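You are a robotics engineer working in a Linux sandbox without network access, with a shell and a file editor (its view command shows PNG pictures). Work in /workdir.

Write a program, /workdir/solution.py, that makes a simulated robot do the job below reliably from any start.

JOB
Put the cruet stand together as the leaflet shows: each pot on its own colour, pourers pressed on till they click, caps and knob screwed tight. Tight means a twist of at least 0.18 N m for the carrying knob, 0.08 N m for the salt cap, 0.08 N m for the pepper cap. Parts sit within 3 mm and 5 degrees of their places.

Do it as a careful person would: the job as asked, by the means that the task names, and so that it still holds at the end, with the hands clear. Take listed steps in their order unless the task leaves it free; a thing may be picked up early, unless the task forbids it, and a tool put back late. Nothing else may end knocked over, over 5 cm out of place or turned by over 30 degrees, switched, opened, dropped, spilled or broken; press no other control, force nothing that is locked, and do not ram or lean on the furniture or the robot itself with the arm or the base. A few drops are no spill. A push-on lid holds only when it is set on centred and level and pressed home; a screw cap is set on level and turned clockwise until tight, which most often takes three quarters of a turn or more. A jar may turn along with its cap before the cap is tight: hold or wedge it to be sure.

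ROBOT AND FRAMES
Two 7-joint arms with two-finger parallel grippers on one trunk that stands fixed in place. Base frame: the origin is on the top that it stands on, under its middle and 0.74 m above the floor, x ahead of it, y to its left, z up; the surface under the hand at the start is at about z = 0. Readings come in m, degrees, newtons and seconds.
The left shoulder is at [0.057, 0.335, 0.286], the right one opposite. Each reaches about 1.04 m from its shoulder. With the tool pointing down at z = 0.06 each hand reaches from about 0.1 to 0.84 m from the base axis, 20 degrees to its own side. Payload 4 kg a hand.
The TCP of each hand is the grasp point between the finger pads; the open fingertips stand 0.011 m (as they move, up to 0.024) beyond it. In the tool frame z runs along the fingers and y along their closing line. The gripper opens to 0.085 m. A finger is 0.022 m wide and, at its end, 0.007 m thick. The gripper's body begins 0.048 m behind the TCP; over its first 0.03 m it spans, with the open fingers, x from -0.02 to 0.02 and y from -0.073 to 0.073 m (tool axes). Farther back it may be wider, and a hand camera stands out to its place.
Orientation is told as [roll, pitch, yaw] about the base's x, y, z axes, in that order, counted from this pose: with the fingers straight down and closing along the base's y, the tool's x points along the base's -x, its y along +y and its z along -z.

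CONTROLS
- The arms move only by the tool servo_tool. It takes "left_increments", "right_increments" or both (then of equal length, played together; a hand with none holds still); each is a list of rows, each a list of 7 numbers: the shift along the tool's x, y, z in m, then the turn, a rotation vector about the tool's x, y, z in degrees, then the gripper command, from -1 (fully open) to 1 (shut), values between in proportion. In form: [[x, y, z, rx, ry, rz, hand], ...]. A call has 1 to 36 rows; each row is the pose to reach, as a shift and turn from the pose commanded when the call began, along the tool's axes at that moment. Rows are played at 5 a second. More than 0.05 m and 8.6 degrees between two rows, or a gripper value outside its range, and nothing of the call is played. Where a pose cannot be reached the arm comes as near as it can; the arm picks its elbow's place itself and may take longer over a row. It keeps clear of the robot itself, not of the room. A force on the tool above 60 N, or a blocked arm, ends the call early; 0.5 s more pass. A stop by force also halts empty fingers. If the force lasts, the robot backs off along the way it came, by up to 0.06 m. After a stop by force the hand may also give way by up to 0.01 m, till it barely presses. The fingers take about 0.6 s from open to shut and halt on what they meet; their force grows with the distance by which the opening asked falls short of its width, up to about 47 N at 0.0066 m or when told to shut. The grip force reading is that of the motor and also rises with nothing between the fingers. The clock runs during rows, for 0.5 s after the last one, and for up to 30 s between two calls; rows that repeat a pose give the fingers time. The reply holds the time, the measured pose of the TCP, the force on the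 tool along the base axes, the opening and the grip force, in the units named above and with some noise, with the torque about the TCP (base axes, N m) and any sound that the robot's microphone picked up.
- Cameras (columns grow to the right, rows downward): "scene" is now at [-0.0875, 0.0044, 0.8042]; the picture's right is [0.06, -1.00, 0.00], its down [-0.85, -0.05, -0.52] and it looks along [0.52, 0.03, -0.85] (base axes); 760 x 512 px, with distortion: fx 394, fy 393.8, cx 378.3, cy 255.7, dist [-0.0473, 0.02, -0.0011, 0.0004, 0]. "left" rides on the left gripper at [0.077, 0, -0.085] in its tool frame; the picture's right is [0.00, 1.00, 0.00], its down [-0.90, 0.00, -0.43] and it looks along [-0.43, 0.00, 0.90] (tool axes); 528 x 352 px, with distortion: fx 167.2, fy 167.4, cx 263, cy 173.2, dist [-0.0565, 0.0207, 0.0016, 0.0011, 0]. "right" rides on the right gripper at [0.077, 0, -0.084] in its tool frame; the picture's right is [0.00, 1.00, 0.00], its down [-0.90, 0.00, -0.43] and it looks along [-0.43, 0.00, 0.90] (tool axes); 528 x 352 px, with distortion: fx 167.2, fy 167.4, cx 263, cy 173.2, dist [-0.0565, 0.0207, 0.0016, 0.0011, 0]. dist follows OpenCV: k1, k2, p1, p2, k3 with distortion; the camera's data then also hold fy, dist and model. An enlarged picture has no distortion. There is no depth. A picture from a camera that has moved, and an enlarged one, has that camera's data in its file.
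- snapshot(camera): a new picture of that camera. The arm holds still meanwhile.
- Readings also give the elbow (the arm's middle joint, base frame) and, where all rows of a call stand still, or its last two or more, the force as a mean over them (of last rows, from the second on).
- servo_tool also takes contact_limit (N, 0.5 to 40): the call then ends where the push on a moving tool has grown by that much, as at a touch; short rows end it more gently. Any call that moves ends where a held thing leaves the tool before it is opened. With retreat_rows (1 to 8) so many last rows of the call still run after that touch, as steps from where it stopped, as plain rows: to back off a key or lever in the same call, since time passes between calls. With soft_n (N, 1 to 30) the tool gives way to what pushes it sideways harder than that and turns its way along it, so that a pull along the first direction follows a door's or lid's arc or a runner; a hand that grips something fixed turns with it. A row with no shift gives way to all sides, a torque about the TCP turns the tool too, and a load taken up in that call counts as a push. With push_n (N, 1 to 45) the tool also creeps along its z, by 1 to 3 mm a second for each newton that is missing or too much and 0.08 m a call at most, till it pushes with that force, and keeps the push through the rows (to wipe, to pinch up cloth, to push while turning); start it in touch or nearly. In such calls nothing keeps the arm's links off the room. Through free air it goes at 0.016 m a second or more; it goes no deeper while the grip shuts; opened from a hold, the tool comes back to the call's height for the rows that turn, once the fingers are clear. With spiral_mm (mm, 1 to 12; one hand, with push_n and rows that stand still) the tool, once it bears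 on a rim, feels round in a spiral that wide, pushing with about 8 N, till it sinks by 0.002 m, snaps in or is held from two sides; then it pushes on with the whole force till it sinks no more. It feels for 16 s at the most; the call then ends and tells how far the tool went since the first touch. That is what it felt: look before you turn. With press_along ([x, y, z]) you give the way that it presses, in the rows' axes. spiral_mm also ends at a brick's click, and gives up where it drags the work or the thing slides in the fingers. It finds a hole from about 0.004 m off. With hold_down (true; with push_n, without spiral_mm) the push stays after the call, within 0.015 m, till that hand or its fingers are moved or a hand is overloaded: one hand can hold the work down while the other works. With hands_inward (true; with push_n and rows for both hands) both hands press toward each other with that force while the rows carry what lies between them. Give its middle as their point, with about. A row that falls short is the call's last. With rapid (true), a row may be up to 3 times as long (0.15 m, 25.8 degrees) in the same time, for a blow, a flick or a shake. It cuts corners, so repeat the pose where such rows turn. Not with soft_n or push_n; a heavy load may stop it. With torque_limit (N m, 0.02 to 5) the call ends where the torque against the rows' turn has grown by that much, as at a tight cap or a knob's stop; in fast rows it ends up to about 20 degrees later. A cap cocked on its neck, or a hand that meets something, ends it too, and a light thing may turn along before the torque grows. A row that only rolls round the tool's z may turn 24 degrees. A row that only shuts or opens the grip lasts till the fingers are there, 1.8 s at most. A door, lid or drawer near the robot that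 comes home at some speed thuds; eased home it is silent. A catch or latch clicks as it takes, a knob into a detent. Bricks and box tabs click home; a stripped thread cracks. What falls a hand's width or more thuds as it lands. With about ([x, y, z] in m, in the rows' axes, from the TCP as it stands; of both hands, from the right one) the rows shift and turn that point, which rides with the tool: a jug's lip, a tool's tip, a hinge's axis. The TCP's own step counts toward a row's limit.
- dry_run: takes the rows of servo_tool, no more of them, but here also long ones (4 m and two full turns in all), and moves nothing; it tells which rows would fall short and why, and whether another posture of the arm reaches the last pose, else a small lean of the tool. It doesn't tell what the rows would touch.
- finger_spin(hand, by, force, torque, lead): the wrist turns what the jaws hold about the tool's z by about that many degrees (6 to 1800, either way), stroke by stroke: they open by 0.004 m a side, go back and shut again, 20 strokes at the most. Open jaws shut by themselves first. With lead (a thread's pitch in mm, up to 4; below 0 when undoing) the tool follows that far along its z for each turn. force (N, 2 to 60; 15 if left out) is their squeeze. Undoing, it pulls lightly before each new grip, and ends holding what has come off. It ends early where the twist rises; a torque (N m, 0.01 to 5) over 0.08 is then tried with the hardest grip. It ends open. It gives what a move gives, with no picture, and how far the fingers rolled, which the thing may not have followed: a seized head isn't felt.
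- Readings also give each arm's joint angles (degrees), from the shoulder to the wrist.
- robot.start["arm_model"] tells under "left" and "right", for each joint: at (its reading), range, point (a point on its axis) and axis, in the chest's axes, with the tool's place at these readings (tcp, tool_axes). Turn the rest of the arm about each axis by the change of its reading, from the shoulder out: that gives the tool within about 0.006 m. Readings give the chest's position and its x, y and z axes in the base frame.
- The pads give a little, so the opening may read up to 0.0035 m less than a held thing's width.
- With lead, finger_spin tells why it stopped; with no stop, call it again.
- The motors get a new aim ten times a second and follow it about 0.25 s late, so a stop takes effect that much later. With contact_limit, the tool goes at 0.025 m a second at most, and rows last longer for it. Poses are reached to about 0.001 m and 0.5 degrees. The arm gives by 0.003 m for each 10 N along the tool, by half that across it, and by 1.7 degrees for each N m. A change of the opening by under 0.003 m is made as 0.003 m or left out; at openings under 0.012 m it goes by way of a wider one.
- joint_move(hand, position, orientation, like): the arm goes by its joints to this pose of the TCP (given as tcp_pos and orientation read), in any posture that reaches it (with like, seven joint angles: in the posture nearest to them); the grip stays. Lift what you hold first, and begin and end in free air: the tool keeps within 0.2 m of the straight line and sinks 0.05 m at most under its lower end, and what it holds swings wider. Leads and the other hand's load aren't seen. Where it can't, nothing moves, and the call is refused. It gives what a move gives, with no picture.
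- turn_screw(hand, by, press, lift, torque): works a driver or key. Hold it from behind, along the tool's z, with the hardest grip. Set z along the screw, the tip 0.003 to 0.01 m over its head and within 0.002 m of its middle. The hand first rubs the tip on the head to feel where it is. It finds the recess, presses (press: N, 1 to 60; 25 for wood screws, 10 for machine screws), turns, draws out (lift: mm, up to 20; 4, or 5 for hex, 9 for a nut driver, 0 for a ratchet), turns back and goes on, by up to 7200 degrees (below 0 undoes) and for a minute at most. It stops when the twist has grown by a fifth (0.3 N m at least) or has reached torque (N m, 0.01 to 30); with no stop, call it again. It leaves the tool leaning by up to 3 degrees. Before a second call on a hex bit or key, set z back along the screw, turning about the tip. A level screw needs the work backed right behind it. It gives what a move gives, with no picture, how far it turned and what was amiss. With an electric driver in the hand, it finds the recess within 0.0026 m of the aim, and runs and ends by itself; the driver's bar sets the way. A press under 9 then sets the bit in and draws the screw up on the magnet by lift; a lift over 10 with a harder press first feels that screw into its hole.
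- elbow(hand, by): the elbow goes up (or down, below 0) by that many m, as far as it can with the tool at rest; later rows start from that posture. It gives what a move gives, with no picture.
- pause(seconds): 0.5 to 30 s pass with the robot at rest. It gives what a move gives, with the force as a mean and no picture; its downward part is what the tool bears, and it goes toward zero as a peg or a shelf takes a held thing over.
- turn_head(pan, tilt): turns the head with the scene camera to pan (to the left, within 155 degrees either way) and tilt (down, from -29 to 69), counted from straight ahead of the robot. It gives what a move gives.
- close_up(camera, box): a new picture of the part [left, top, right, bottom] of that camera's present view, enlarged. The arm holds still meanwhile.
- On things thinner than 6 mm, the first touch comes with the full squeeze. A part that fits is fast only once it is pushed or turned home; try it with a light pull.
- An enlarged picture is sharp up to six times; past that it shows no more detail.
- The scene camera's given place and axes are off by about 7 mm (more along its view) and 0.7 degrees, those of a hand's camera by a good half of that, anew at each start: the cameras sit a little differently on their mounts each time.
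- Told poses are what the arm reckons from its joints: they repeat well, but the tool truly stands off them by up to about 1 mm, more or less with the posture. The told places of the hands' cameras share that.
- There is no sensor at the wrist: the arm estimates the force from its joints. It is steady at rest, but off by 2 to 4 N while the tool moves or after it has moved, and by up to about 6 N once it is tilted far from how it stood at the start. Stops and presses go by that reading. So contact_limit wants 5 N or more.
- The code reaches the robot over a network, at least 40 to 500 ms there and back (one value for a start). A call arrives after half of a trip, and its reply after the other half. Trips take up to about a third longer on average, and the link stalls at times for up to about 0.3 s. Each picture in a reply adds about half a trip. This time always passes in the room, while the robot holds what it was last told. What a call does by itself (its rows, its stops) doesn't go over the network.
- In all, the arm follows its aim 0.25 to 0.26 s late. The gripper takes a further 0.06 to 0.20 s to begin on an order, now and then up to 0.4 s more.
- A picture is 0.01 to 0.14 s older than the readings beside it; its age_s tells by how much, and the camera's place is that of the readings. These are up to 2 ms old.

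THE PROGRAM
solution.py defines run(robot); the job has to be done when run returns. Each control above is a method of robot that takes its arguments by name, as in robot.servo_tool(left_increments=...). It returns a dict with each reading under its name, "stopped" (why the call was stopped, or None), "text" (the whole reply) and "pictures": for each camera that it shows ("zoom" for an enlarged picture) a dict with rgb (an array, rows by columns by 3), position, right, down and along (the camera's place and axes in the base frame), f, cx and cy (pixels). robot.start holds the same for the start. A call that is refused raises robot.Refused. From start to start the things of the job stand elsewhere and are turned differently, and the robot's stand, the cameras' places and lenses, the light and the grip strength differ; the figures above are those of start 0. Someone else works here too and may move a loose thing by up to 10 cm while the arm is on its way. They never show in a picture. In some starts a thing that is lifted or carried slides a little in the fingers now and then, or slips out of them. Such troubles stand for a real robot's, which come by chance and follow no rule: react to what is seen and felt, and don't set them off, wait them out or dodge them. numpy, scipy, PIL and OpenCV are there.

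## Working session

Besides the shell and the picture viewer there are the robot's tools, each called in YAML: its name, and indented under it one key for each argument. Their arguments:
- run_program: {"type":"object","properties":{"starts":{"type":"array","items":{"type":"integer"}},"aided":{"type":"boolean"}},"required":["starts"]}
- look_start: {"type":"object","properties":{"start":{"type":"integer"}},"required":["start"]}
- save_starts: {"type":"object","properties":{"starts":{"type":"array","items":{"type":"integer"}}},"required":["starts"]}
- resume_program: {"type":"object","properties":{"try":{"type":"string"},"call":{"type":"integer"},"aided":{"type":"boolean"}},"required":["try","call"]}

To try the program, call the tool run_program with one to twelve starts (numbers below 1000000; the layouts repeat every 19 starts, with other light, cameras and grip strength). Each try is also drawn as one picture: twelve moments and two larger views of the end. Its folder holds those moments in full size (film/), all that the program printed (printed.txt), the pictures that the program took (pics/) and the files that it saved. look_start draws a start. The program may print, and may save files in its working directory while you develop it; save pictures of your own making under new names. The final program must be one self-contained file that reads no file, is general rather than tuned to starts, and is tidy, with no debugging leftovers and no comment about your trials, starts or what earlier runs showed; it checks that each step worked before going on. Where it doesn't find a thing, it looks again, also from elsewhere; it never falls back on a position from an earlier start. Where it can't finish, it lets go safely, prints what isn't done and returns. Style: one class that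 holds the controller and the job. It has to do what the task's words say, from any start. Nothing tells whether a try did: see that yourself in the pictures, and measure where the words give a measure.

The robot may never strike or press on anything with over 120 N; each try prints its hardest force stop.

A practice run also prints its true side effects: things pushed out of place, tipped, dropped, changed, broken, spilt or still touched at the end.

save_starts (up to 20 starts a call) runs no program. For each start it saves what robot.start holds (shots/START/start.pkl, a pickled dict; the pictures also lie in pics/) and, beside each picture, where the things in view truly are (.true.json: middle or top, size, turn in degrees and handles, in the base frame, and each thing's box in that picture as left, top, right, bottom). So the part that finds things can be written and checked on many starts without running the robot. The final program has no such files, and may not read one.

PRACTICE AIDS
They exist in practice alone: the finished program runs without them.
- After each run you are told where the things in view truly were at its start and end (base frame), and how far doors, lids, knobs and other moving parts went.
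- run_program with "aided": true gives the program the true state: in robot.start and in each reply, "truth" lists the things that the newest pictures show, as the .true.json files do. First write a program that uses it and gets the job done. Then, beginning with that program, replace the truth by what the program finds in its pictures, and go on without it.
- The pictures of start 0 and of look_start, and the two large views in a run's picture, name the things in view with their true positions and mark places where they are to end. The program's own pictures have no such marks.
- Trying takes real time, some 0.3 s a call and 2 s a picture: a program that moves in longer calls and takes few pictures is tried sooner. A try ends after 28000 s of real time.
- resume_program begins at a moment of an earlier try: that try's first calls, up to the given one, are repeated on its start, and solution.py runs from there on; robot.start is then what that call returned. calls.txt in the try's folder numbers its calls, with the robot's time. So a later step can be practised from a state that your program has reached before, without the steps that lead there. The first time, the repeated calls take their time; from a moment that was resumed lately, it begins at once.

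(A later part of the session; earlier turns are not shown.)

View /workdir/runs/035_start206/film.png

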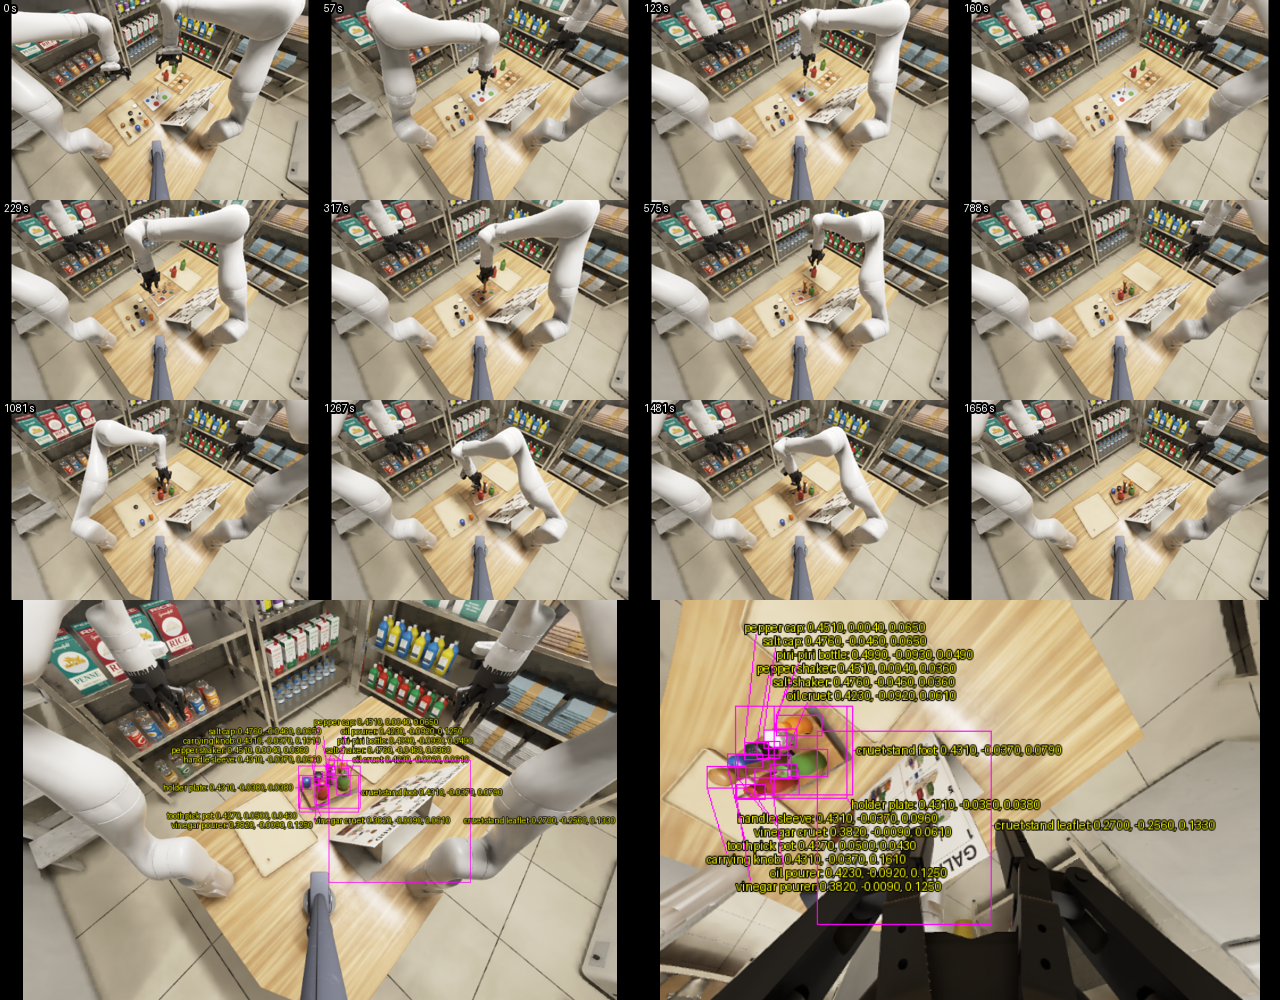

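```bash
cd /workdir; cat > dev/chk.py <<'EOF'
"""chk.py: distance of each pot from its spot, from the reported end places"""
import sys, numpy as np
SP=[(-46,32),(46,32),(-27,-36),(27,-36),(-79,-36),(79,-36)]
NAMES='oil vinegar salt pepper piri pick'.split()
for line in sys.stdin:
    v=list(map(float,line.split()))
    if not v: continue
    s,fx,fy,yaw=v[:4]; P=np.array(v[4:]).reshape(-1,2)
    a=np.radians(yaw); R=np.array([[np.cos(a),-np.sin(a)],[np.sin(a),np.cos(a)]])
    e=[np.linalg.norm(p-(np.array([fx,fy])+R@sp)) for p,sp in zip(P,SP)]
    print(int(s),' '.join('%s %.1f'%x for x in zip(NAMES,e)),' max %.1f'%max(e))
EOF
python dev/chk.py <<'EOF'
201 506 82 84 470 41 481 132 540 52 546 105 534 -1 552 157
202 486 16 79 445 -22 462 68 517 -16 527 37 505 -69 536 88
203 510 -32 84 473 -74 482 17 542 -61 549 -9 538 -115 554 43
204 487 -88 93 458 -135 454 -43 525 -112 522 -60 527 -165 519 -7
205 429 -39 127 430 -94 377 -22 476 -39 442 6 505 -81 410 47
206 431 -37 116 423 -92 382 -9 476 -46 451 4 499 -93 427 50
207 474 59 83 437 18 448 108 507 28 514 82 500 -24 519 134
208 478 79 93 448 32 445 124 516 54 514 109 518 1 512 161
209 445 -25 144 463 -77 389 -23 488 -10 444 22 530 -41 402 52
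210 512 71 104 492 19 470 108 554 53 541 105 566 2 528 156
EOF
head -c 1500 runs/035_start206/calls.txt; echo; grep -n -i "spin" runs/035_start206/calls.txt | cut -c1-260; ls runs/035_start206/pics | wc -l
```

```text
201 oil 1.5 vinegar 2.2 salt 1.2 pepper 1.4 piri 0.8 pick 1.9  max 2.2
202 oil 1.3 vinegar 1.6 salt 1.6 pepper 1.5 piri 1.4 pick 1.4  max 1.6
203 oil 0.5 vinegar 1.0 salt 1.9 pepper 0.4 piri 0.8 pick 0.2  max 1.9
204 oil 0.8 vinegar 1.6 salt 1.3 pepper 1.0 piri 0.1 pick 0.3  max 1.6
205 oil 1.5 vinegar 1.3 salt 2.0 pepper 1.8 piri 0.6 pick 1.3  max 2.0
206 oil 0.7 vinegar 0.7 salt 1.0 pepper 1.1 piri 1.3 pick 1.7  max 1.7
207 oil 0.8 vinegar 0.6 salt 0.6 pepper 1.1 piri 0.2 pick 1.0  max 1.1
208 oil 0.8 vinegar 1.6 salt 0.6 pepper 1.9 piri 1.0 pick 2.5  max 2.5
209 oil 1.0 vinegar 0.9 salt 1.7 pepper 2.0 piri 1.3 pick 1.5  max 2.0
210 oil 0.4 vinegar 0.2 salt 0.7 pepper 1.1 piri 1.1 pick 0.4  max 1.1
1 1.6 s servo_tool
2 2.9 s servo_tool
3 10.5 s joint_move
4 17.9 s joint_move
5 19.0 s turn_head
6 19.0 s snapshot
7 19.1 s close_up
8 43.7 s close_up
9 48.9 s servo_tool
10 48.9 s close_up
11 53.6 s servo_tool
12 53.7 s close_up
13 57.4 s servo_tool
14 57.5 s close_up
15 61.4 s servo_tool
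16 61.4 s close_up
17 66.1 s servo_tool
18 66.2 s close_up
19 70.1 s servo_tool
20 70.1 s close_up
21 73.9 s servo_tool
22 73.9 s close_up
23 80.0 s servo_tool
24 81.2 s servo_tool
25 81.2 s close_up
26 81.6 s close_up
27 105.4 s close_up
28 109.9 s servo_tool
29 109.9 s close_up
30 114.8 s servo_tool
31 114.9 s close_up
32 118.6 s servo_tool
33 118.7 s close_up
34 122.6 s servo_tool
35 122.7 s close_up
36 127.2 s servo_tool
37 127.2 s close_up
38 131.2 s servo_tool
39 131.2 s close_up
40 134.9 s servo_tool
41 135.0 s close_up
42 139.7 s servo_tool
43 139.7 s close_up
44 140.1 s close_up
45 149.3 s close_up
46 151.7 s close_up
47 153.1 s close_up
48 156.5 s close_up
49 160.2 s close_up
50 160.4 s close_up
51 162.7 s close_up
52 165.0 s close_up
53 168.2 s close_up
54 171.6 s close_up
55 173.3 s close_up
56 174.8 s close_up
57 177.0 s close_up
58 179.1 s close_up
59 183.2 s servo_tool
60 183.2 s close_up
61 185.2 s close_up
62 188.3 s servo_tool
63 193.3 s servo_tool
64 194.7 s servo_tool
65 194.7 s close_up
66 196.0 s servo_tool
67 197.7 s servo_tool
68 199.1 s servo_tool
69 203.6 s servo_tool
70 203.7 s close_up
71 204.2 s close_up
72 205.8 s servo_tool
73 206.9 s servo_tool
74 208.1 s ser
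137:137 367.4 s finger_spin
138:138 426.5 s finger_spin
139:139 486.6 s finger_spin
140:140 508.1 s finger_spin
141:141 515.6 s finger_spin
404
```

```bash
cd /workdir; cat dev/pics.py; ls runs/035_start206/pics | grep png | tr '\n' ' ' | cut -c1-3500
```

```text
"""pics.py run n... : pictures of an unaided run"""
import sys,glob,cv2,numpy as np
d=glob.glob('/workdir/runs/'+sys.argv[1]+'*')[0]; ims=[]; k=len(sys.argv)-2; cols=1 if k==1 else 2 if k<=4 else 3; W,H=(900,600) if k==1 else (600,400) if k<=4 else (440,296)
for n in sys.argv[2:]:
    im=cv2.resize(cv2.imread(glob.glob(f'{d}/pics/{int(n):03d}_*.png')[0]),(W,H)); cv2.putText(im,n,(4,16),0,.55,(255,0,255),2); ims.append(im)
while len(ims)%cols: ims.append(ims[0]*0)
cv2.imwrite('/tmp/a.png',np.vstack([np.hstack(ims[i:i+cols]) for i in range(0,len(ims),cols)]))
000_left.png 000_right.png 000_scene.png 008_scene.png 009_zoom.png 010_zoom.png 014_zoom.png 016_zoom.png 019_zoom.png 021_zoom.png 024_zoom.png 026_zoom.png 029_zoom.png 033_zoom.png 034_zoom.png 035_zoom.png 038_zoom.png 041_zoom.png 043_zoom.png 046_zoom.png 048_zoom.png 051_zoom.png 053_zoom.png 056_zoom.png 057_zoom.png 058_zoom.png 060_zoom.png 061_zoom.png 062_zoom.png 063_zoom.png 065_zoom.png 066_zoom.png 067_zoom.png 068_zoom.png 069_zoom.png 071_zoom.png 072_zoom.png 073_zoom.png 074_zoom.png 077_zoom.png 078_zoom.png 083_zoom.png 089_zoom.png 090_zoom.png 102_zoom.png 103_zoom.png 107_zoom.png 108_zoom.png 112_zoom.png 118_zoom.png 119_zoom.png 120_zoom.png 132_zoom.png 133_zoom.png 136_zoom.png 137_zoom.png 141_zoom.png 148_zoom.png 149_zoom.png 150_zoom.png 159_zoom.png 177_zoom.png 178_zoom.png 180_zoom.png 181_zoom.png 184_zoom.png 189_zoom.png 190_zoom.png 195_zoom.png 196_zoom.png 205_zoom.png 206_zoom.png 208_zoom.png 209_zoom.png 213_zoom.png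 218_zoom.png 219_zoom.png 223_zoom.png 224_zoom.png 234_zoom.png 235_zoom.png 237_zoom.png 238_zoom.png 241_zoom.png 246_zoom.png 247_zoom.png 250_zoom.png 251_zoom.png 253_zoom.png 262_zoom.png 272_zoom.png 273_zoom.png 276_zoom.png 277_zoom.png 280_zoom.png 285_zoom.png 286_zoom.png 289_zoom.png 290_zoom.png 291_zoom.png 301_zoom.png 310_zoom.png 311_zoom.png 313_zoom.png 314_zoom.png 316_zoom.png 317_zoom.png 320_zoom.png 321_zoom.png 323_zoom.png 324_zoom.png 326_zoom.png 327_zoom.png 328_zoom.png 331_zoom.png 332_zoom.png 333_zoom.png 334_zoom.png 336_zoom.png 337_zoom.png 338_zoom.png 339_zoom.png 341_zoom.png 342_zoom.png 343_zoom.png 344_zoom.png 346_zoom.png 347_zoom.png 348_zoom.png 349_zoom.png 351_zoom.png 352_zoom.png 353_zoom.png 354_zoom.png 359_zoom.png 360_zoom.png 361_zoom.png 362_zoom.png 364_zoom.png 365_zoom.png 366_zoom.png 367_zoom.png 372_zoom.png 373_zoom.png 376_zoom.png 383_zoom.png 384_zoom.png 388_zoom.png 389_zoom.png 398_zoom.png 399_zoom.png 401_zoom.png 402_zoom.png 405_zoom.png 406_zoom.png 409_zoom.png 414_zoom.png 415_zoom.png 419_zoom.png 420_zoom.png 430_zoom.png 431_zoom.png 435_zoom.png 436_zoom.png 441_zoom.png 446_zoom.png 447_zoom.png 452_zoom.png 453_zoom.png 454_zoom.png 462_zoom.png 591_zoom.png 592_zoom.png 597_zoom.png 598_zoom.png 602_zoom.png 607_zoom.png 608_zoom.png 612_zoom.png 613_zoom.png 614_zoom.png 626_zoom.png 754_zoom.png 755_zoom.png 760_zoom.png 761_zoom.png 765_zoom.png 771_zoom.png 772_zoom.png 776_zoom.png 777_zoom.png 786_zoom.png 787_zoom.png 792_zoom.png 793_zoom.png 796_zoom.png 801_zoom.png 802_zoom.png 806_zoom.png 807_zoom.png 817_zoom.png 818_zoom.png 
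```

```bash
cd /workdir; python dev/pics.py 035_start206 90 103 132 141 159 177
```

```text
(no output)
```

View /tmp/a.png

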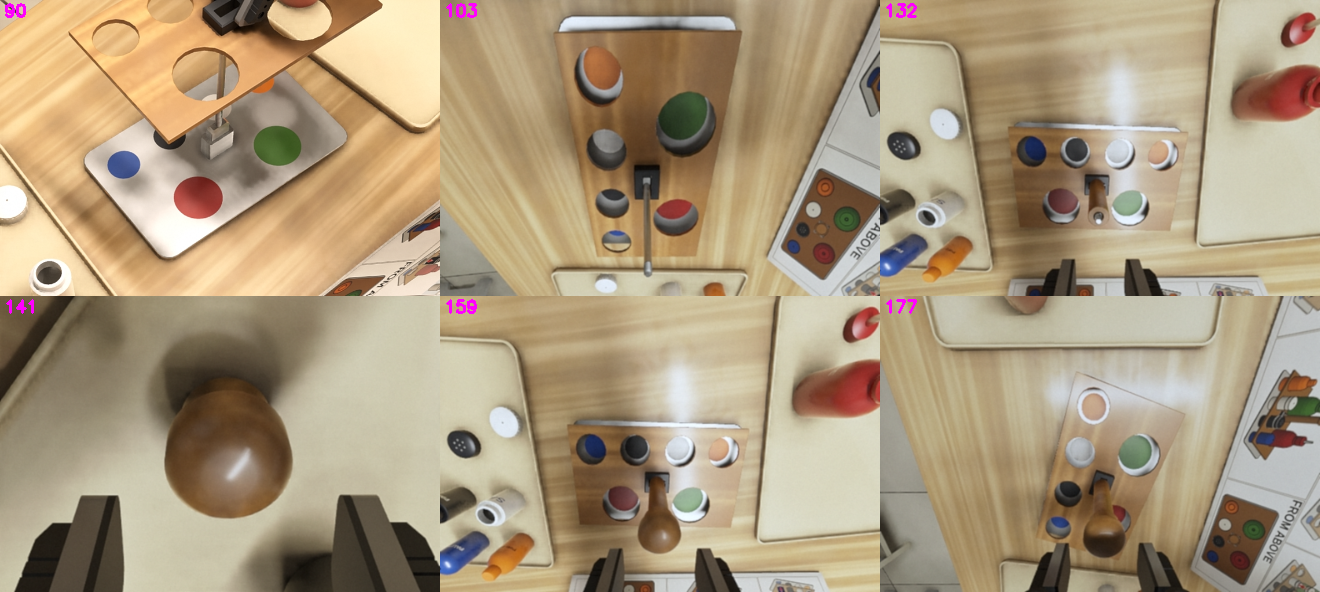

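run_program:
  starts: [211,212,213,214,215,216,217,218,219,220]

```text
start 211: the program ran to its end; ended at 2144 s after 777 calls; force stops 0; side effects: none; picture: runs/036_start211/film.png
truly, at the start (base frame, m): cruet stand foot middle [0.507, -0.02, 0.079], turned 90.0 degrees; holder plate middle [0.437, -0.29, 0.012], turned 90.0 degrees; handle sleeve middle [0.392, 0.306, 0.054], turned 92.0 degrees; oil cruet middle [0.553, -0.352, 0.059], turned 90.0 degrees; vinegar cruet middle [0.553, -0.228, 0.059], turned 90.0 degrees; salt shaker middle [0.466, 0.167, 0.034], turned 92.0 degrees; pepper shaker middle [0.464, 0.237, 0.034], turned 92.0 degrees; piri-piri bottle middle [0.396, 0.166, 0.047], turned 92.0 degrees; toothpick pot middle [0.394, 0.236, 0.041], turned 92.0 degrees; carrying knob middle [0.525, 0.324, 0.019], turned -67.0 degrees; oil pourer middle [0.613, -0.318, 0.023], turned 90.0 degrees; vinegar pourer middle [0.613, -0.262, 0.023], turned 90.0 degrees; salt cap middle [0.541, 0.17, 0.011], turned 92.0 degrees; pepper cap middle [0.539, 0.239, 0.011], turned 92.0 degrees; shaker tray middle [0.499, 0.238, 0.013], turned 92.0 degrees; cruet tray middle [0.505, -0.29, 0.006], turned 90.0 degrees
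truly, at the end (base frame, m): cruet stand foot middle [0.507, -0.02, 0.079], turned 91.0 degrees; holder plate middle [0.507, -0.02, 0.038], turned 90.0 degrees; handle sleeve middle [0.507, -0.02, 0.096], turned 60.0 degrees; oil cruet middle [0.477, -0.066, 0.061], turned 134.0 degrees; vinegar cruet middle [0.476, 0.025, 0.061], turned 128.0 degrees; salt shaker middle [0.544, -0.046, 0.036], turned -145.0 degrees; pepper shaker middle [0.544, 0.007, 0.036], turned -102.0 degrees; piri-piri bottle middle [0.544, -0.098, 0.049], turned -29.0 degrees; toothpick pot middle [0.542, 0.059, 0.043], turned 176.0 degrees; carrying knob middle [0.507, -0.02, 0.161], turned -48.0 degrees; oil pourer middle [0.477, -0.066, 0.125], turned 105.0 degrees; vinegar pourer middle [0.476, 0.025, 0.125], turned 161.0 degrees; salt cap middle [0.544, -0.046, 0.065], turned -105.0 degrees; pepper cap middle [0.544, 0.007, 0.065], turned -102.0 degrees; cruet tray middle [0.506, -0.289, 0.006], turned 90.0 degrees; shaker tray middle [0.499, 0.238, 0.013], turned 92.0 degrees
holder plate: in place
handle sleeve: in place
carrying knob: in place
oil cruet: in place
the vinegar cruet has slipped out of the fingers: trying again
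vinegar cruet: in place
oil pourer: in place
vinegar pourer: in place
salt shaker: in place
pepper shaker: in place
salt cap: in place
pepper cap: in place
piri-piri bottle: in place
the toothpick pot has slipped out of the fingers: trying again
toothpick pot: in place
the cruet stand is complete

start 212: the program ran to its end; ended at 1722 s after 732 calls; force stops 0; side effects: none; picture: runs/036_start212/film.png
truly, at the start (base frame, m): cruet stand foot middle [0.492, -0.03, 0.079], turned 88.0 degrees; holder plate middle [0.437, -0.29, 0.012], turned 90.0 degrees; handle sleeve middle [0.4, 0.3, 0.054], turned 90.0 degrees; oil cruet middle [0.553, -0.352, 0.059], turned 90.0 degrees; vinegar cruet middle [0.553, -0.228, 0.059], turned 90.0 degrees; salt shaker middle [0.47, 0.16, 0.034], turned 90.0 degrees; pepper shaker middle [0.47, 0.23, 0.034], turned 90.0 degrees; piri-piri bottle middle [0.4, 0.16, 0.047], turned 90.0 degrees; toothpick pot middle [0.4, 0.23, 0.041], turned 90.0 degrees; carrying knob middle [0.51, 0.314, 0.019], turned 113.0 degrees; oil pourer middle [0.613, -0.318, 0.023], turned 90.0 degrees; vinegar pourer middle [0.613, -0.262, 0.023], turned 90.0 degrees; salt cap middle [0.545, 0.16, 0.011], turned 90.0 degrees; pepper cap middle [0.529, 0.223, 0.011], turned 90.0 degrees; shaker tray middle [0.505, 0.23, 0.013], turned 90.0 degrees; cruet tray middle [0.505, -0.29, 0.006], turned 90.0 degrees
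truly, at the end (base frame, m): cruet stand foot middle [0.493, -0.03, 0.079], turned 88.0 degrees; holder plate middle [0.493, -0.029, 0.038], turned 88.0 degrees; handle sleeve middle [0.492, -0.029, 0.096], turned 70.0 degrees; oil cruet middle [0.459, -0.073, 0.061], turned 136.0 degrees; vinegar cruet middle [0.464, 0.018, 0.061], turned -179.0 degrees; salt shaker middle [0.529, -0.057, 0.036], turned -145.0 degrees; pepper shaker middle [0.531, -0.003, 0.036], turned -97.0 degrees; piri-piri bottle middle [0.525, -0.11, 0.049], turned 64.0 degrees; toothpick pot middle [0.532, 0.049, 0.043], turned 167.0 degrees; carrying knob middle [0.493, -0.03, 0.161], turned 128.0 degrees; oil pourer middle [0.459, -0.073, 0.125], turned 99.0 degrees; vinegar pourer middle [0.464, 0.018, 0.125], turned -179.0 degrees; salt cap middle [0.529, -0.057, 0.065], turned -138.0 degrees; pepper cap middle [0.531, -0.003, 0.065], turned -97.0 degrees; cruet tray middle [0.505, -0.29, 0.006], turned 90.0 degrees; shaker tray middle [0.505, 0.23, 0.013], turned 90.0 degrees
holder plate: in place
handle sleeve: in place
carrying knob: in place
oil cruet: in place
vinegar cruet: in place
oil pourer: in place
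vinegar pourer: in place
salt shaker: in place
pepper shaker: in place
the salt cap is not where it was: trying again
salt cap: in place
pepper cap: in place
piri-piri bottle: in place
toothpick pot: in place
the cruet stand is complete

start 213: the program ran to its end; ended at 1860 s after 729 calls; force stops 0; side effects: none; picture: runs/036_start213/film.png
truly, at the start (base frame, m): cruet stand foot middle [0.48, 0.07, 0.079], turned 90.0 degrees; holder plate middle [0.437, -0.19, 0.012], turned 90.0 degrees; handle sleeve middle [0.4, 0.4, 0.054], turned 90.0 degrees; oil cruet middle [0.553, -0.252, 0.059], turned 90.0 degrees; vinegar cruet middle [0.553, -0.128, 0.059], turned 90.0 degrees; salt shaker middle [0.47, 0.26, 0.034], turned 90.0 degrees; pepper shaker middle [0.457, 0.341, 0.034], turned -155.0 degrees; piri-piri bottle middle [0.4, 0.26, 0.047], turned 90.0 degrees; toothpick pot middle [0.4, 0.33, 0.041], turned 90.0 degrees; carrying knob middle [0.533, 0.416, 0.019], turned 115.0 degrees; oil pourer middle [0.613, -0.218, 0.023], turned 90.0 degrees; vinegar pourer middle [0.613, -0.162, 0.023], turned 90.0 degrees; salt cap middle [0.581, 0.197, 0.007], turned -96.0 degrees; pepper cap middle [0.525, 0.324, 0.011], turned 86.0 degrees; shaker tray middle [0.505, 0.33, 0.013], turned 90.0 degrees; cruet tray middle [0.505, -0.19, 0.006], turned 90.0 degrees
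truly, at the end (base frame, m): cruet stand foot middle [0.481, 0.069, 0.079], turned 90.0 degrees; holder plate middle [0.481, 0.07, 0.038], turned 90.0 degrees; handle sleeve middle [0.481, 0.069, 0.096], turned 34.0 degrees; oil cruet middle [0.449, 0.024, 0.061], turned 127.0 degrees; vinegar cruet middle [0.449, 0.116, 0.061], turned 167.0 degrees; salt shaker middle [0.518, 0.043, 0.036], turned 172.0 degrees; pepper shaker middle [0.518, 0.097, 0.036], turned 23.0 degrees; piri-piri bottle middle [0.518, -0.01, 0.049], turned 56.0 degrees; toothpick pot middle [0.517, 0.149, 0.043], turned 153.0 degrees; carrying knob middle [0.481, 0.069, 0.161], turned -38.0 degrees; oil pourer middle [0.449, 0.024, 0.125], turned 109.0 degrees; vinegar pourer middle [0.449, 0.116, 0.125], turned 165.0 degrees; salt cap middle [0.518, 0.043, 0.065], turned -105.0 degrees; pepper cap middle [0.518, 0.097, 0.065], turned -106.0 degrees; shaker tray middle [0.505, 0.33, 0.013], turned 90.0 degrees; cruet tray middle [0.505, -0.19, 0.006], turned 90.0 degrees
holder plate: in place
handle sleeve: in place
carrying knob: in place
oil cruet: in place
vinegar cruet: in place
oil pourer: in place
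the vinegar pourer is not where it was: trying again
vinegar pourer: in place
salt shaker: in place
pepper shaker: in place
salt cap: in place
pepper cap: in place
piri-piri bottle: in place
toothpick pot: in place
the cruet stand is complete

start 214: the program ran to its end; ended at 1708 s after 716 calls; force stops 0; side effects: none; picture: runs/036_start214/film.png
truly, at the start (base frame, m): cruet stand foot middle [0.482, -0.041, 0.079], turned 88.0 degrees; holder plate middle [0.437, -0.29, 0.012], turned 90.0 degrees; handle sleeve middle [0.4, 0.307, 0.054], turned 88.0 degrees; oil cruet middle [0.553, -0.352, 0.059], turned 90.0 degrees; vinegar cruet middle [0.553, -0.228, 0.059], turned 90.0 degrees; salt shaker middle [0.464, 0.164, 0.034], turned 88.0 degrees; pepper shaker middle [0.455, 0.225, 0.034], turned -174.0 degrees; piri-piri bottle middle [0.394, 0.167, 0.047], turned 88.0 degrees; toothpick pot middle [0.397, 0.237, 0.041], turned 88.0 degrees; carrying knob middle [0.524, 0.308, 0.019], turned 111.0 degrees; oil pourer middle [0.613, -0.318, 0.023], turned 90.0 degrees; vinegar pourer middle [0.613, -0.262, 0.023], turned 90.0 degrees; salt cap middle [0.539, 0.161, 0.011], turned 88.0 degrees; pepper cap middle [0.542, 0.231, 0.011], turned 88.0 degrees; shaker tray middle [0.502, 0.233, 0.013], turned 88.0 degrees; cruet stand leaflet middle [0.211, -0.033, 0.133], turned 84.0 degrees
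truly, at the end (base frame, m): cruet stand foot middle [0.483, -0.041, 0.079], turned 88.0 degrees; holder plate middle [0.483, -0.04, 0.038], turned 89.0 degrees; handle sleeve middle [0.482, -0.04, 0.096], turned 51.0 degrees; oil cruet middle [0.449, -0.085, 0.061], turned 136.0 degrees; vinegar cruet middle [0.453, 0.006, 0.061], turned 180.0 degrees; salt shaker middle [0.519, -0.067, 0.036], turned -168.0 degrees; pepper shaker middle [0.52, -0.014, 0.036], turned 27.0 degrees; piri-piri bottle middle [0.517, -0.12, 0.049], turned 58.0 degrees; toothpick pot middle [0.522, 0.038, 0.043], turned 166.0 degrees; carrying knob middle [0.483, -0.041, 0.161], turned 108.0 degrees; oil pourer middle [0.449, -0.085, 0.125], turned 100.0 degrees; vinegar pourer middle [0.453, 0.006, 0.125], turned -179.0 degrees; salt cap middle [0.519, -0.067, 0.065], turned -121.0 degrees; pepper cap middle [0.52, -0.014, 0.065], turned -75.0 degrees; cruet tray middle [0.505, -0.29, 0.006], turned 90.0 degrees; shaker tray middle [0.502, 0.233, 0.013], turned 88.0 degrees
holder plate: in place
handle sleeve: in place
carrying knob: in place
oil cruet: in place
vinegar cruet: in place
oil pourer: in place
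vinegar pourer: in place
salt shaker: in place
pepper shaker: in place
salt cap: in place
pepper cap: in place
piri-piri bottle: in place
toothpick pot: in place
the cruet stand is complete

start 215: the program ran to its end; ended at 1727 s after 748 calls; force stops 0; side effects: none; picture: runs/036_start215/film.png
truly, at the start (base frame, m): cruet stand foot middle [0.48, 0.029, 0.079], turned 98.0 degrees; holder plate middle [0.437, -0.24, 0.012], turned 90.0 degrees; handle sleeve middle [0.4, 0.35, 0.054], turned 90.0 degrees; oil cruet middle [0.553, -0.302, 0.059], turned 90.0 degrees; vinegar cruet middle [0.553, -0.178, 0.059], turned 90.0 degrees; salt shaker middle [0.47, 0.21, 0.034], turned 90.0 degrees; pepper shaker middle [0.46, 0.282, 0.034], turned 144.0 degrees; piri-piri bottle middle [0.4, 0.21, 0.047], turned 90.0 degrees; toothpick pot middle [0.4, 0.28, 0.041], turned 90.0 degrees; carrying knob middle [0.475, 0.361, 0.019], turned 123.0 degrees; oil pourer middle [0.613, -0.268, 0.023], turned 90.0 degrees; vinegar pourer middle [0.613, -0.212, 0.023], turned 90.0 degrees; salt cap middle [0.546, 0.226, 0.011], turned 128.0 degrees; pepper cap middle [0.545, 0.28, 0.011], turned 90.0 degrees; shaker tray middle [0.505, 0.28, 0.013], turned 90.0 degrees; cruet tray middle [0.505, -0.24, 0.006], turned 90.0 degrees
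truly, at the end (base frame, m): cruet stand foot middle [0.481, 0.029, 0.079], turned 98.0 degrees; holder plate middle [0.482, 0.03, 0.038], turned 98.0 degrees; handle sleeve middle [0.481, 0.03, 0.096], turned 51.0 degrees; oil cruet middle [0.455, -0.019, 0.061], turned 134.0 degrees; vinegar cruet middle [0.444, 0.072, 0.061], turned -176.0 degrees; salt shaker middle [0.522, 0.007, 0.036], turned 123.0 degrees; pepper shaker middle [0.515, 0.061, 0.036], turned -165.0 degrees; piri-piri bottle middle [0.528, -0.044, 0.049], turned 66.0 degrees; toothpick pot middle [0.507, 0.113, 0.043], turned 169.0 degrees; carrying knob middle [0.481, 0.029, 0.161], turned -16.0 degrees; oil pourer middle [0.455, -0.019, 0.125], turned 108.0 degrees; vinegar pourer middle [0.444, 0.072, 0.125], turned -169.0 degrees; salt cap middle [0.522, 0.007, 0.065], turned -158.0 degrees; pepper cap middle [0.515, 0.061, 0.065], turned 140.0 degrees; shaker tray middle [0.505, 0.28, 0.013], turned 90.0 degrees; cruet tray middle [0.505, -0.24, 0.006], turned 90.0 degrees
holder plate: in place
handle sleeve: in place
carrying knob: in place
oil cruet: in place
vinegar cruet: in place
oil pourer: in place
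vinegar pourer: in place
salt shaker: in place
pepper shaker: in place
salt cap: in place
pepper cap: in place
piri-piri bottle: in place
toothpick pot: in place
the cruet stand is complete

start 216: the program ran to its end; ended at 1805 s after 746 calls; force stops 0; side effects: none; picture: runs/036_start216/film.png
truly, at the start (base frame, m): cruet stand foot middle [0.5, -0.03, 0.079], turned 82.0 degrees; holder plate middle [0.437, -0.29, 0.012], turned 90.0 degrees; handle sleeve middle [0.4, 0.3, 0.054], turned 90.0 degrees; oil cruet middle [0.553, -0.352, 0.059], turned 90.0 degrees; vinegar cruet middle [0.553, -0.228, 0.059], turned 90.0 degrees; salt shaker middle [0.47, 0.16, 0.034], turned 90.0 degrees; pepper shaker middle [0.472, 0.277, 0.034], turned 1.0 degrees; piri-piri bottle middle [0.4, 0.16, 0.047], turned 90.0 degrees; toothpick pot middle [0.4, 0.23, 0.041], turned 90.0 degrees; carrying knob middle [0.528, 0.289, 0.019], turned 47.0 degrees; oil pourer middle [0.613, -0.318, 0.023], turned 90.0 degrees; vinegar pourer middle [0.613, -0.262, 0.023], turned 90.0 degrees; salt cap middle [0.545, 0.16, 0.011], turned 90.0 degrees; pepper cap middle [0.545, 0.23, 0.011], turned 90.0 degrees; shaker tray middle [0.505, 0.23, 0.013], turned 90.0 degrees; cruet tray middle [0.505, -0.29, 0.006], turned 90.0 degrees
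truly, at the end (base frame, m): cruet stand foot middle [0.501, -0.03, 0.079], turned 82.0 degrees; holder plate middle [0.5, -0.03, 0.038], turned 82.0 degrees; handle sleeve middle [0.5, -0.03, 0.096], turned 57.0 degrees; oil cruet middle [0.462, -0.07, 0.061], turned 134.0 degrees; vinegar cruet middle [0.475, 0.02, 0.061], turned 174.0 degrees; salt shaker middle [0.531, -0.061, 0.036], turned -108.0 degrees; pepper shaker middle [0.541, -0.007, 0.036], turned 161.0 degrees; piri-piri bottle middle [0.526, -0.113, 0.049], turned 58.0 degrees; toothpick pot middle [0.547, 0.043, 0.043], turned 44.0 degrees; carrying knob middle [0.501, -0.03, 0.161], turned -1.0 degrees; oil pourer middle [0.462, -0.07, 0.125], turned 96.0 degrees; vinegar pourer middle [0.475, 0.02, 0.125], turned 177.0 degrees; salt cap middle [0.531, -0.061, 0.065], turned -59.0 degrees; pepper cap middle [0.541, -0.007, 0.065], turned -107.0 degrees; cruet tray middle [0.505, -0.29, 0.006], turned 90.0 degrees; shaker tray middle [0.505, 0.23, 0.013], turned 90.0 degrees
holder plate: in place
handle sleeve: in place
carrying knob: in place
oil cruet: in place
vinegar cruet: in place
oil pourer: in place
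vinegar pourer: in place
salt shaker: in place
pepper shaker: in place
salt cap: in place
pepper cap: in place
piri-piri bottle: in place
the toothpick pot has slipped out of the fingers: trying again
toothpick pot: in place
the cruet stand is complete

start 217: the program ran to its end; ended at 1740 s after 725 calls; force stops 0; side effects: none; picture: runs/036_start217/film.png
truly, at the start (base frame, m): cruet stand foot middle [0.429, -0.036, 0.079], turned 128.0 degrees; holder plate middle [0.585, -0.249, 0.012], turned 135.0 degrees; handle sleeve middle [0.141, 0.141, 0.054], turned 135.0 degrees; oil cruet middle [0.711, -0.211, 0.059], turned 135.0 degrees; vinegar cruet middle [0.623, -0.123, 0.059], turned 135.0 degrees; salt shaker middle [0.29, 0.092, 0.034], turned 135.0 degrees; pepper shaker middle [0.24, 0.142, 0.034], turned 135.0 degrees; piri-piri bottle middle [0.24, 0.043, 0.047], turned 135.0 degrees; toothpick pot middle [0.191, 0.092, 0.041], turned 135.0 degrees; carrying knob middle [0.215, 0.242, 0.019], turned 39.0 degrees; oil pourer middle [0.729, -0.145, 0.023], turned 135.0 degrees; vinegar pourer middle [0.689, -0.105, 0.023], turned 135.0 degrees; salt cap middle [0.356, 0.17, 0.011], turned 95.0 degrees; pepper cap middle [0.288, 0.206, 0.011], turned 65.0 degrees; cruet stand leaflet middle [0.252, -0.225, 0.133], turned 130.0 degrees; cruet tray middle [0.633, -0.201, 0.006], turned 135.0 degrees
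truly, at the end (base frame, m): cruet stand foot middle [0.43, -0.034, 0.079], turned 128.0 degrees; holder plate middle [0.431, -0.034, 0.038], turned 128.0 degrees; handle sleeve middle [0.43, -0.034, 0.096], turned 108.0 degrees; oil cruet middle [0.435, -0.089, 0.061], turned -162.0 degrees; vinegar cruet middle [0.378, -0.017, 0.061], turned 119.0 degrees; salt shaker middle [0.477, -0.033, 0.036], turned -161.0 degrees; pepper shaker middle [0.443, 0.01, 0.036], turned -79.0 degrees; piri-piri bottle middle [0.508, -0.075, 0.049], turned 161.0 degrees; toothpick pot middle [0.41, 0.051, 0.043], turned 165.0 degrees; carrying knob middle [0.43, -0.034, 0.161], turned -87.0 degrees; oil pourer middle [0.435, -0.089, 0.125], turned -173.0 degrees; vinegar pourer middle [0.378, -0.017, 0.125], turned 102.0 degrees; salt cap middle [0.477, -0.033, 0.065], turned -129.0 degrees; pepper cap middle [0.443, 0.01, 0.065], turned -98.0 degrees; cruet stand leaflet middle [0.252, -0.225, 0.133], turned 130.0 degrees
holder plate: in place
handle sleeve: in place
carrying knob: in place
oil cruet: in place
vinegar cruet: in place
oil pourer: in place
vinegar pourer: in place
the salt shaker is not where it was: trying again
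salt shaker: in place
pepper shaker: in place
salt cap: in place
pepper cap: in place
piri-piri bottle: in place
toothpick pot: in place
the cruet stand is complete

start 218: the program ran to its end; ended at 2342 s after 839 calls; force stops 0; side effects: none; picture: runs/036_start218/film.png
truly, at the start (base frame, m): cruet stand foot middle [0.518, -0.025, 0.079], turned 101.0 degrees; holder plate middle [0.437, -0.29, 0.012], turned 90.0 degrees; handle sleeve middle [0.4, 0.3, 0.054], turned 90.0 degrees; oil cruet middle [0.553, -0.352, 0.059], turned 90.0 degrees; vinegar cruet middle [0.553, -0.228, 0.059], turned 90.0 degrees; salt shaker middle [0.47, 0.16, 0.034], turned 90.0 degrees; pepper shaker middle [0.47, 0.23, 0.034], turned 90.0 degrees; piri-piri bottle middle [0.4, 0.16, 0.047], turned 90.0 degrees; toothpick pot middle [0.4, 0.23, 0.041], turned 90.0 degrees; carrying knob middle [0.47, 0.3, 0.019], turned 90.0 degrees; oil pourer middle [0.613, -0.318, 0.023], turned 90.0 degrees; vinegar pourer middle [0.613, -0.262, 0.023], turned 90.0 degrees; salt cap middle [0.545, 0.16, 0.011], turned 90.0 degrees; pepper cap middle [0.55, 0.253, 0.011], turned 142.0 degrees; shaker tray middle [0.505, 0.23, 0.013], turned 90.0 degrees; cruet tray middle [0.505, -0.29, 0.006], turned 90.0 degrees
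truly, at the end (base frame, m): cruet stand foot middle [0.519, -0.025, 0.079], turned 101.0 degrees; holder plate middle [0.518, -0.025, 0.038], turned 101.0 degrees; handle sleeve middle [0.518, -0.025, 0.096], turned 59.0 degrees; oil cruet middle [0.495, -0.076, 0.061], turned 142.0 degrees; vinegar cruet middle [0.478, 0.014, 0.061], turned 131.0 degrees; salt shaker middle [0.558, -0.044, 0.036], turned -127.0 degrees; pepper shaker middle [0.549, 0.008, 0.036], turned -68.0 degrees; piri-piri bottle middle [0.568, -0.097, 0.049], turned -21.0 degrees; toothpick pot middle [0.538, 0.06, 0.043], turned 178.0 degrees; carrying knob middle [0.519, -0.025, 0.161], turned 100.0 degrees; oil pourer middle [0.495, -0.076, 0.125], turned -127.0 degrees; vinegar pourer middle [0.478, 0.014, 0.125], turned 95.0 degrees; salt cap middle [0.558, -0.044, 0.065], turned -86.0 degrees; pepper cap middle [0.549, 0.008, 0.065], turned 59.0 degrees; cruet tray middle [0.505, -0.29, 0.006], turned 90.0 degrees; shaker tray middle [0.505, 0.23, 0.013], turned 90.0 degrees
holder plate: in place
handle sleeve: in place
carrying knob: in place
oil cruet: in place
the vinegar cruet has slipped out of the fingers: trying again
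vinegar cruet: in place
the oil pourer is not to be seen: trying again
the fingers do not shut on the nose-down oil pourer alone: trying again
oil pourer: in place
vinegar pourer: in place
salt shaker: in place
pepper shaker: in place
salt cap: in place
the pepper cap is not where it was: trying again
pepper cap: in place
piri-piri bottle: in place
toothpick pot: in place
the cruet stand is complete

start 219: the program ran to its end; ended at 1807 s after 723 calls; force stops 0; side effects: none; picture: runs/036_start219/film.png
truly, at the start (base frame, m): cruet stand foot middle [0.499, -0.033, 0.079], turned 91.0 degrees; holder plate middle [0.437, -0.29, 0.012], turned 90.0 degrees; handle sleeve middle [0.4, 0.3, 0.054], turned 90.0 degrees; oil cruet middle [0.553, -0.352, 0.059], turned 90.0 degrees; vinegar cruet middle [0.553, -0.228, 0.059], turned 90.0 degrees; salt shaker middle [0.47, 0.16, 0.034], turned 90.0 degrees; pepper shaker middle [0.47, 0.23, 0.034], turned 90.0 degrees; piri-piri bottle middle [0.4, 0.16, 0.047], turned 90.0 degrees; toothpick pot middle [0.4, 0.23, 0.041], turned 90.0 degrees; carrying knob middle [0.518, 0.32, 0.019], turned -116.0 degrees; oil pourer middle [0.613, -0.318, 0.023], turned 90.0 degrees; vinegar pourer middle [0.613, -0.262, 0.023], turned 90.0 degrees; salt cap middle [0.545, 0.16, 0.011], turned 90.0 degrees; pepper cap middle [0.549, 0.218, 0.011], turned 121.0 degrees; shaker tray middle [0.505, 0.23, 0.013], turned 90.0 degrees; cruet tray middle [0.505, -0.29, 0.006], turned 90.0 degrees
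truly, at the end (base frame, m): cruet stand foot middle [0.5, -0.033, 0.079], turned 92.0 degrees; holder plate middle [0.5, -0.033, 0.038], turned 92.0 degrees; handle sleeve middle [0.499, -0.033, 0.096], turned 58.0 degrees; oil cruet middle [0.47, -0.08, 0.061], turned 133.0 degrees; vinegar cruet middle [0.467, 0.012, 0.061], turned -176.0 degrees; salt shaker middle [0.538, -0.058, 0.036], turned -146.0 degrees; pepper shaker middle [0.536, -0.005, 0.036], turned -103.0 degrees; piri-piri bottle middle [0.539, -0.112, 0.049], turned -26.0 degrees; toothpick pot middle [0.533, 0.047, 0.043], turned 172.0 degrees; carrying knob middle [0.5, -0.033, 0.161], turned -98.0 degrees; oil pourer middle [0.47, -0.08, 0.125], turned 98.0 degrees; vinegar pourer middle [0.467, 0.012, 0.125], turned -174.0 degrees; salt cap middle [0.538, -0.058, 0.065], turned -101.0 degrees; pepper cap middle [0.536, -0.005, 0.065], turned -73.0 degrees; cruet tray middle [0.505, -0.29, 0.006], turned 90.0 degrees; shaker tray middle [0.505, 0.23, 0.013], turned 90.0 degrees
holder plate: in place
handle sleeve: in place
carrying knob: in place
oil cruet: in place
vinegar cruet: in place
oil pourer: in place
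vinegar pourer: in place
salt shaker: in place
pepper shaker: in place
salt cap: in place
pepper cap: in place
piri-piri bottle: in place
toothpick pot: in place
the cruet stand is complete

start 220: the program ran to its end; ended at 1603 s after 708 calls; force stops 0; side effects: none; picture: runs/036_start220/film.png
truly, at the start (base frame, m): cruet stand foot middle [0.506, 0.083, 0.079], turned 84.0 degrees; holder plate middle [0.437, -0.19, 0.012], turned 90.0 degrees; handle sleeve middle [0.4, 0.4, 0.054], turned 90.0 degrees; oil cruet middle [0.553, -0.252, 0.059], turned 90.0 degrees; vinegar cruet middle [0.553, -0.128, 0.059], turned 90.0 degrees; salt shaker middle [0.47, 0.26, 0.034], turned 90.0 degrees; pepper shaker middle [0.47, 0.33, 0.034], turned 90.0 degrees; piri-piri bottle middle [0.4, 0.26, 0.047], turned 90.0 degrees; toothpick pot middle [0.4, 0.33, 0.041], turned 90.0 degrees; carrying knob middle [0.485, 0.394, 0.019], turned -114.0 degrees; oil pourer middle [0.613, -0.218, 0.023], turned 90.0 degrees; vinegar pourer middle [0.613, -0.162, 0.023], turned 90.0 degrees; salt cap middle [0.545, 0.26, 0.011], turned 90.0 degrees; pepper cap middle [0.533, 0.314, 0.011], turned -14.0 degrees; shaker tray middle [0.505, 0.33, 0.013], turned 90.0 degrees; cruet stand leaflet middle [0.172, 0.032, 0.133], turned 92.0 degrees
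truly, at the end (base frame, m): cruet stand foot middle [0.507, 0.082, 0.079], turned 84.0 degrees; holder plate middle [0.507, 0.083, 0.038], turned 84.0 degrees; handle sleeve middle [0.506, 0.083, 0.096], turned 37.0 degrees; oil cruet middle [0.47, 0.041, 0.061], turned 123.0 degrees; vinegar cruet middle [0.48, 0.132, 0.061], turned 165.0 degrees; salt shaker middle [0.541, 0.053, 0.036], turned -23.0 degrees; pepper shaker middle [0.547, 0.106, 0.036], turned -108.0 degrees; piri-piri bottle middle [0.535, -0.001, 0.049], turned 57.0 degrees; toothpick pot middle [0.552, 0.158, 0.043], turned 152.0 degrees; carrying knob middle [0.507, 0.082, 0.161], turned 145.0 degrees; oil pourer middle [0.47, 0.041, 0.125], turned 101.0 degrees; vinegar pourer middle [0.48, 0.132, 0.125], turned 173.0 degrees; salt cap middle [0.541, 0.053, 0.065], turned -138.0 degrees; pepper cap middle [0.547, 0.106, 0.065], turned 154.0 degrees; shaker tray middle [0.505, 0.33, 0.013], turned 90.0 degrees; cruet tray middle [0.505, -0.19, 0.006], turned 90.0 degrees
holder plate: in place
handle sleeve: in place
carrying knob: in place
oil cruet: in place
vinegar cruet: in place
oil pourer: in place
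vinegar pourer: in place
salt shaker: in place
pepper shaker: in place
salt cap: in place
pepper cap: in place
piri-piri bottle: in place
toothpick pot: in place
the cruet stand is complete
```

```bash
cd /workdir; python dev/chk.py <<'EOF'
211 507 -20 91 477 -66 476 25 544 -46 544 7 544 -98 542 59
212 493 -30 88 459 -73 464 18 529 -57 531 -3 525 -110 532 49
213 481 69 90 449 24 449 116 518 43 518 97 518 -10 517 149
214 483 -41 88 449 -85 453 6 519 -67 520 -14 517 -120 522 38
215 481 29 98 455 -19 444 72 522 7 515 61 528 -44 507 113
216 501 -30 82 462 -70 475 20 531 -61 541 -7 526 -113 547 43
217 430 -34 128 435 -89 378 -17 477 -33 443 10 508 -75 410 51
218 519 -25 101 495 -76 478 14 558 -44 549 8 568 -97 538 60
219 500 -33 92 470 -80 467 12 538 -58 536 -5 539 -112 533 47
220 507 82 84 470 41 480 132 541 53 547 106 535 -1 552 158
EOF
for s in 211 216 218; do echo $s; ls runs/036_start$s/pics | grep png | sed 's/_zoom.png//' | tr '\n' ' '; echo; done | cut -c1-1400
```

```text
211 oil 1.3 vinegar 1.8 salt 0.6 pepper 1.6 piri 0.5 pick 0.7  max 1.8
212 oil 1.9 vinegar 1.6 salt 1.6 pepper 1.7 piri 1.2 pick 1.3  max 1.9
213 oil 1.0 vinegar 1.0 salt 1.4 pepper 1.4 piri 1.0 pick 1.0  max 1.4
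214 oil 1.0 vinegar 0.4 salt 2.4 pepper 1.3 piri 1.4 pick 1.3  max 2.4
215 oil 2.1 vinegar 2.2 salt 1.6 pepper 2.1 piri 0.4 pick 1.5  max 2.2
216 oil 1.4 vinegar 0.7 salt 2.0 pepper 1.4 piri 0.4 pick 0.7  max 2.0
217 oil 2.1 vinegar 1.6 salt 2.0 pepper 1.4 piri 1.3 pick 0.6  max 2.1
218 oil 1.4 vinegar 0.8 salt 1.6 pepper 0.4 piri 1.9 pick 1.4  max 1.9
219 oil 0.4 vinegar 0.6 salt 1.3 pepper 1.0 piri 1.3 pick 0.3  max 1.3
220 oil 1.5 vinegar 0.9 salt 1.9 pepper 1.6 piri 0.8 pick 1.5  max 1.9
211
000_left.png 000_right.png 000_scene.png 008_scene.png 009 010 014 017 019 022 025 027 030 034 035 036 039 042 044 047 049 052 054 057 058 059 061 062 063 065 066 067 069 070 071 072 073 075 077 078 085 091 092 104 105 111 112 117 124 125 126 137 138 141 142 147 154 155 156 166 183 184 188 189 192 198 199 203 204 214 215 218 219 222 229 230 232 234 235 237 238 240 241 242 243 246 247 250 264 265 269 270 279 280 285 286 289 294 295 298 299 300 310 319 320 323 324 327 334 335 338 339 340 351 361 362 364 365 369 374 375 379 381 390 391 395 396 399 405 406 410 411 420 421 425 426 432 437 438 442 443 444 453 582 583 587 588 592 597 598 603 604 605 613 741 742 747 748 751 757 758 762 763 772 773 778 779 783 792 793 796 797 800 815 816 820 821 830 831 
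216
000_left.png 000_right.png 000_scene.png 008_scene.png 009 010 014 017 019 022 025 027 030 034 035 036 039 042 044 047 049 052 054 057 058 059 061 062 063 064 066 067 068 070 071 072 073 074 075 078 079 085 091 092 105 106 112 113 118 124 125 126 138 139 142 143 147 152 153 154 165 182 183 187 188 191 197 198 202 203 212 213 217 218 221 227 228 233 234 243 244 247 248 251 257 258 261 262 263 272 282 283 285 286 289 294 295 299 300 301 310 319 320 322 323 328 333 334 338 339 349 350 354 355 358 364 365 369 370 379 380 385 386 392 397 398 402 403 404 414 543 544 548 549 553 558 559 564 565 566 575 703 704 706 707 711 716 717 722 723 734 735 738 739 743 752 753 754 757 758 762 763 766 782 783 787 788 797 798 
218
000_left.png 000_right.png 000_scene.png 008_scene.png 009 010 014 017 019 022 025 027 030 034 035 036 039 042 044 047 049 052 054 057 058 059 061 062 063 064 066 067 068 070 071 072 073 077 078 084 090 091 104 105 111 112 117 124 125 126 137 138 141 142 147 153 154 155 165 182 183 187 188 191 197 198 202 203 213 214 217 218 221 229 230 231 234 236 237 238 239 241 242 244 245 246 247 250 251 254 268 269 273 274 285 287 289 290 292 293 298 299 300 303 305 307 308 311 312 314 315 319 321 323 324 326 328 329 332 343 344 348 364 365 368 369 370 379 388 389 393 394 398 403 404 407 408 409 420 431 432 434 435 439 444 445 449 450 460 461 465 466 470 476 477 481 482 492 493 497 498 503 508 509 513 514 515 524 652 653 658 659 663 667 668 669 672 673 676 677 683 689 690 694 695 696 704 831 832 838 839 842 848 849 853 854 863 864 868 869 873 879 880 885 886 895 896 
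```

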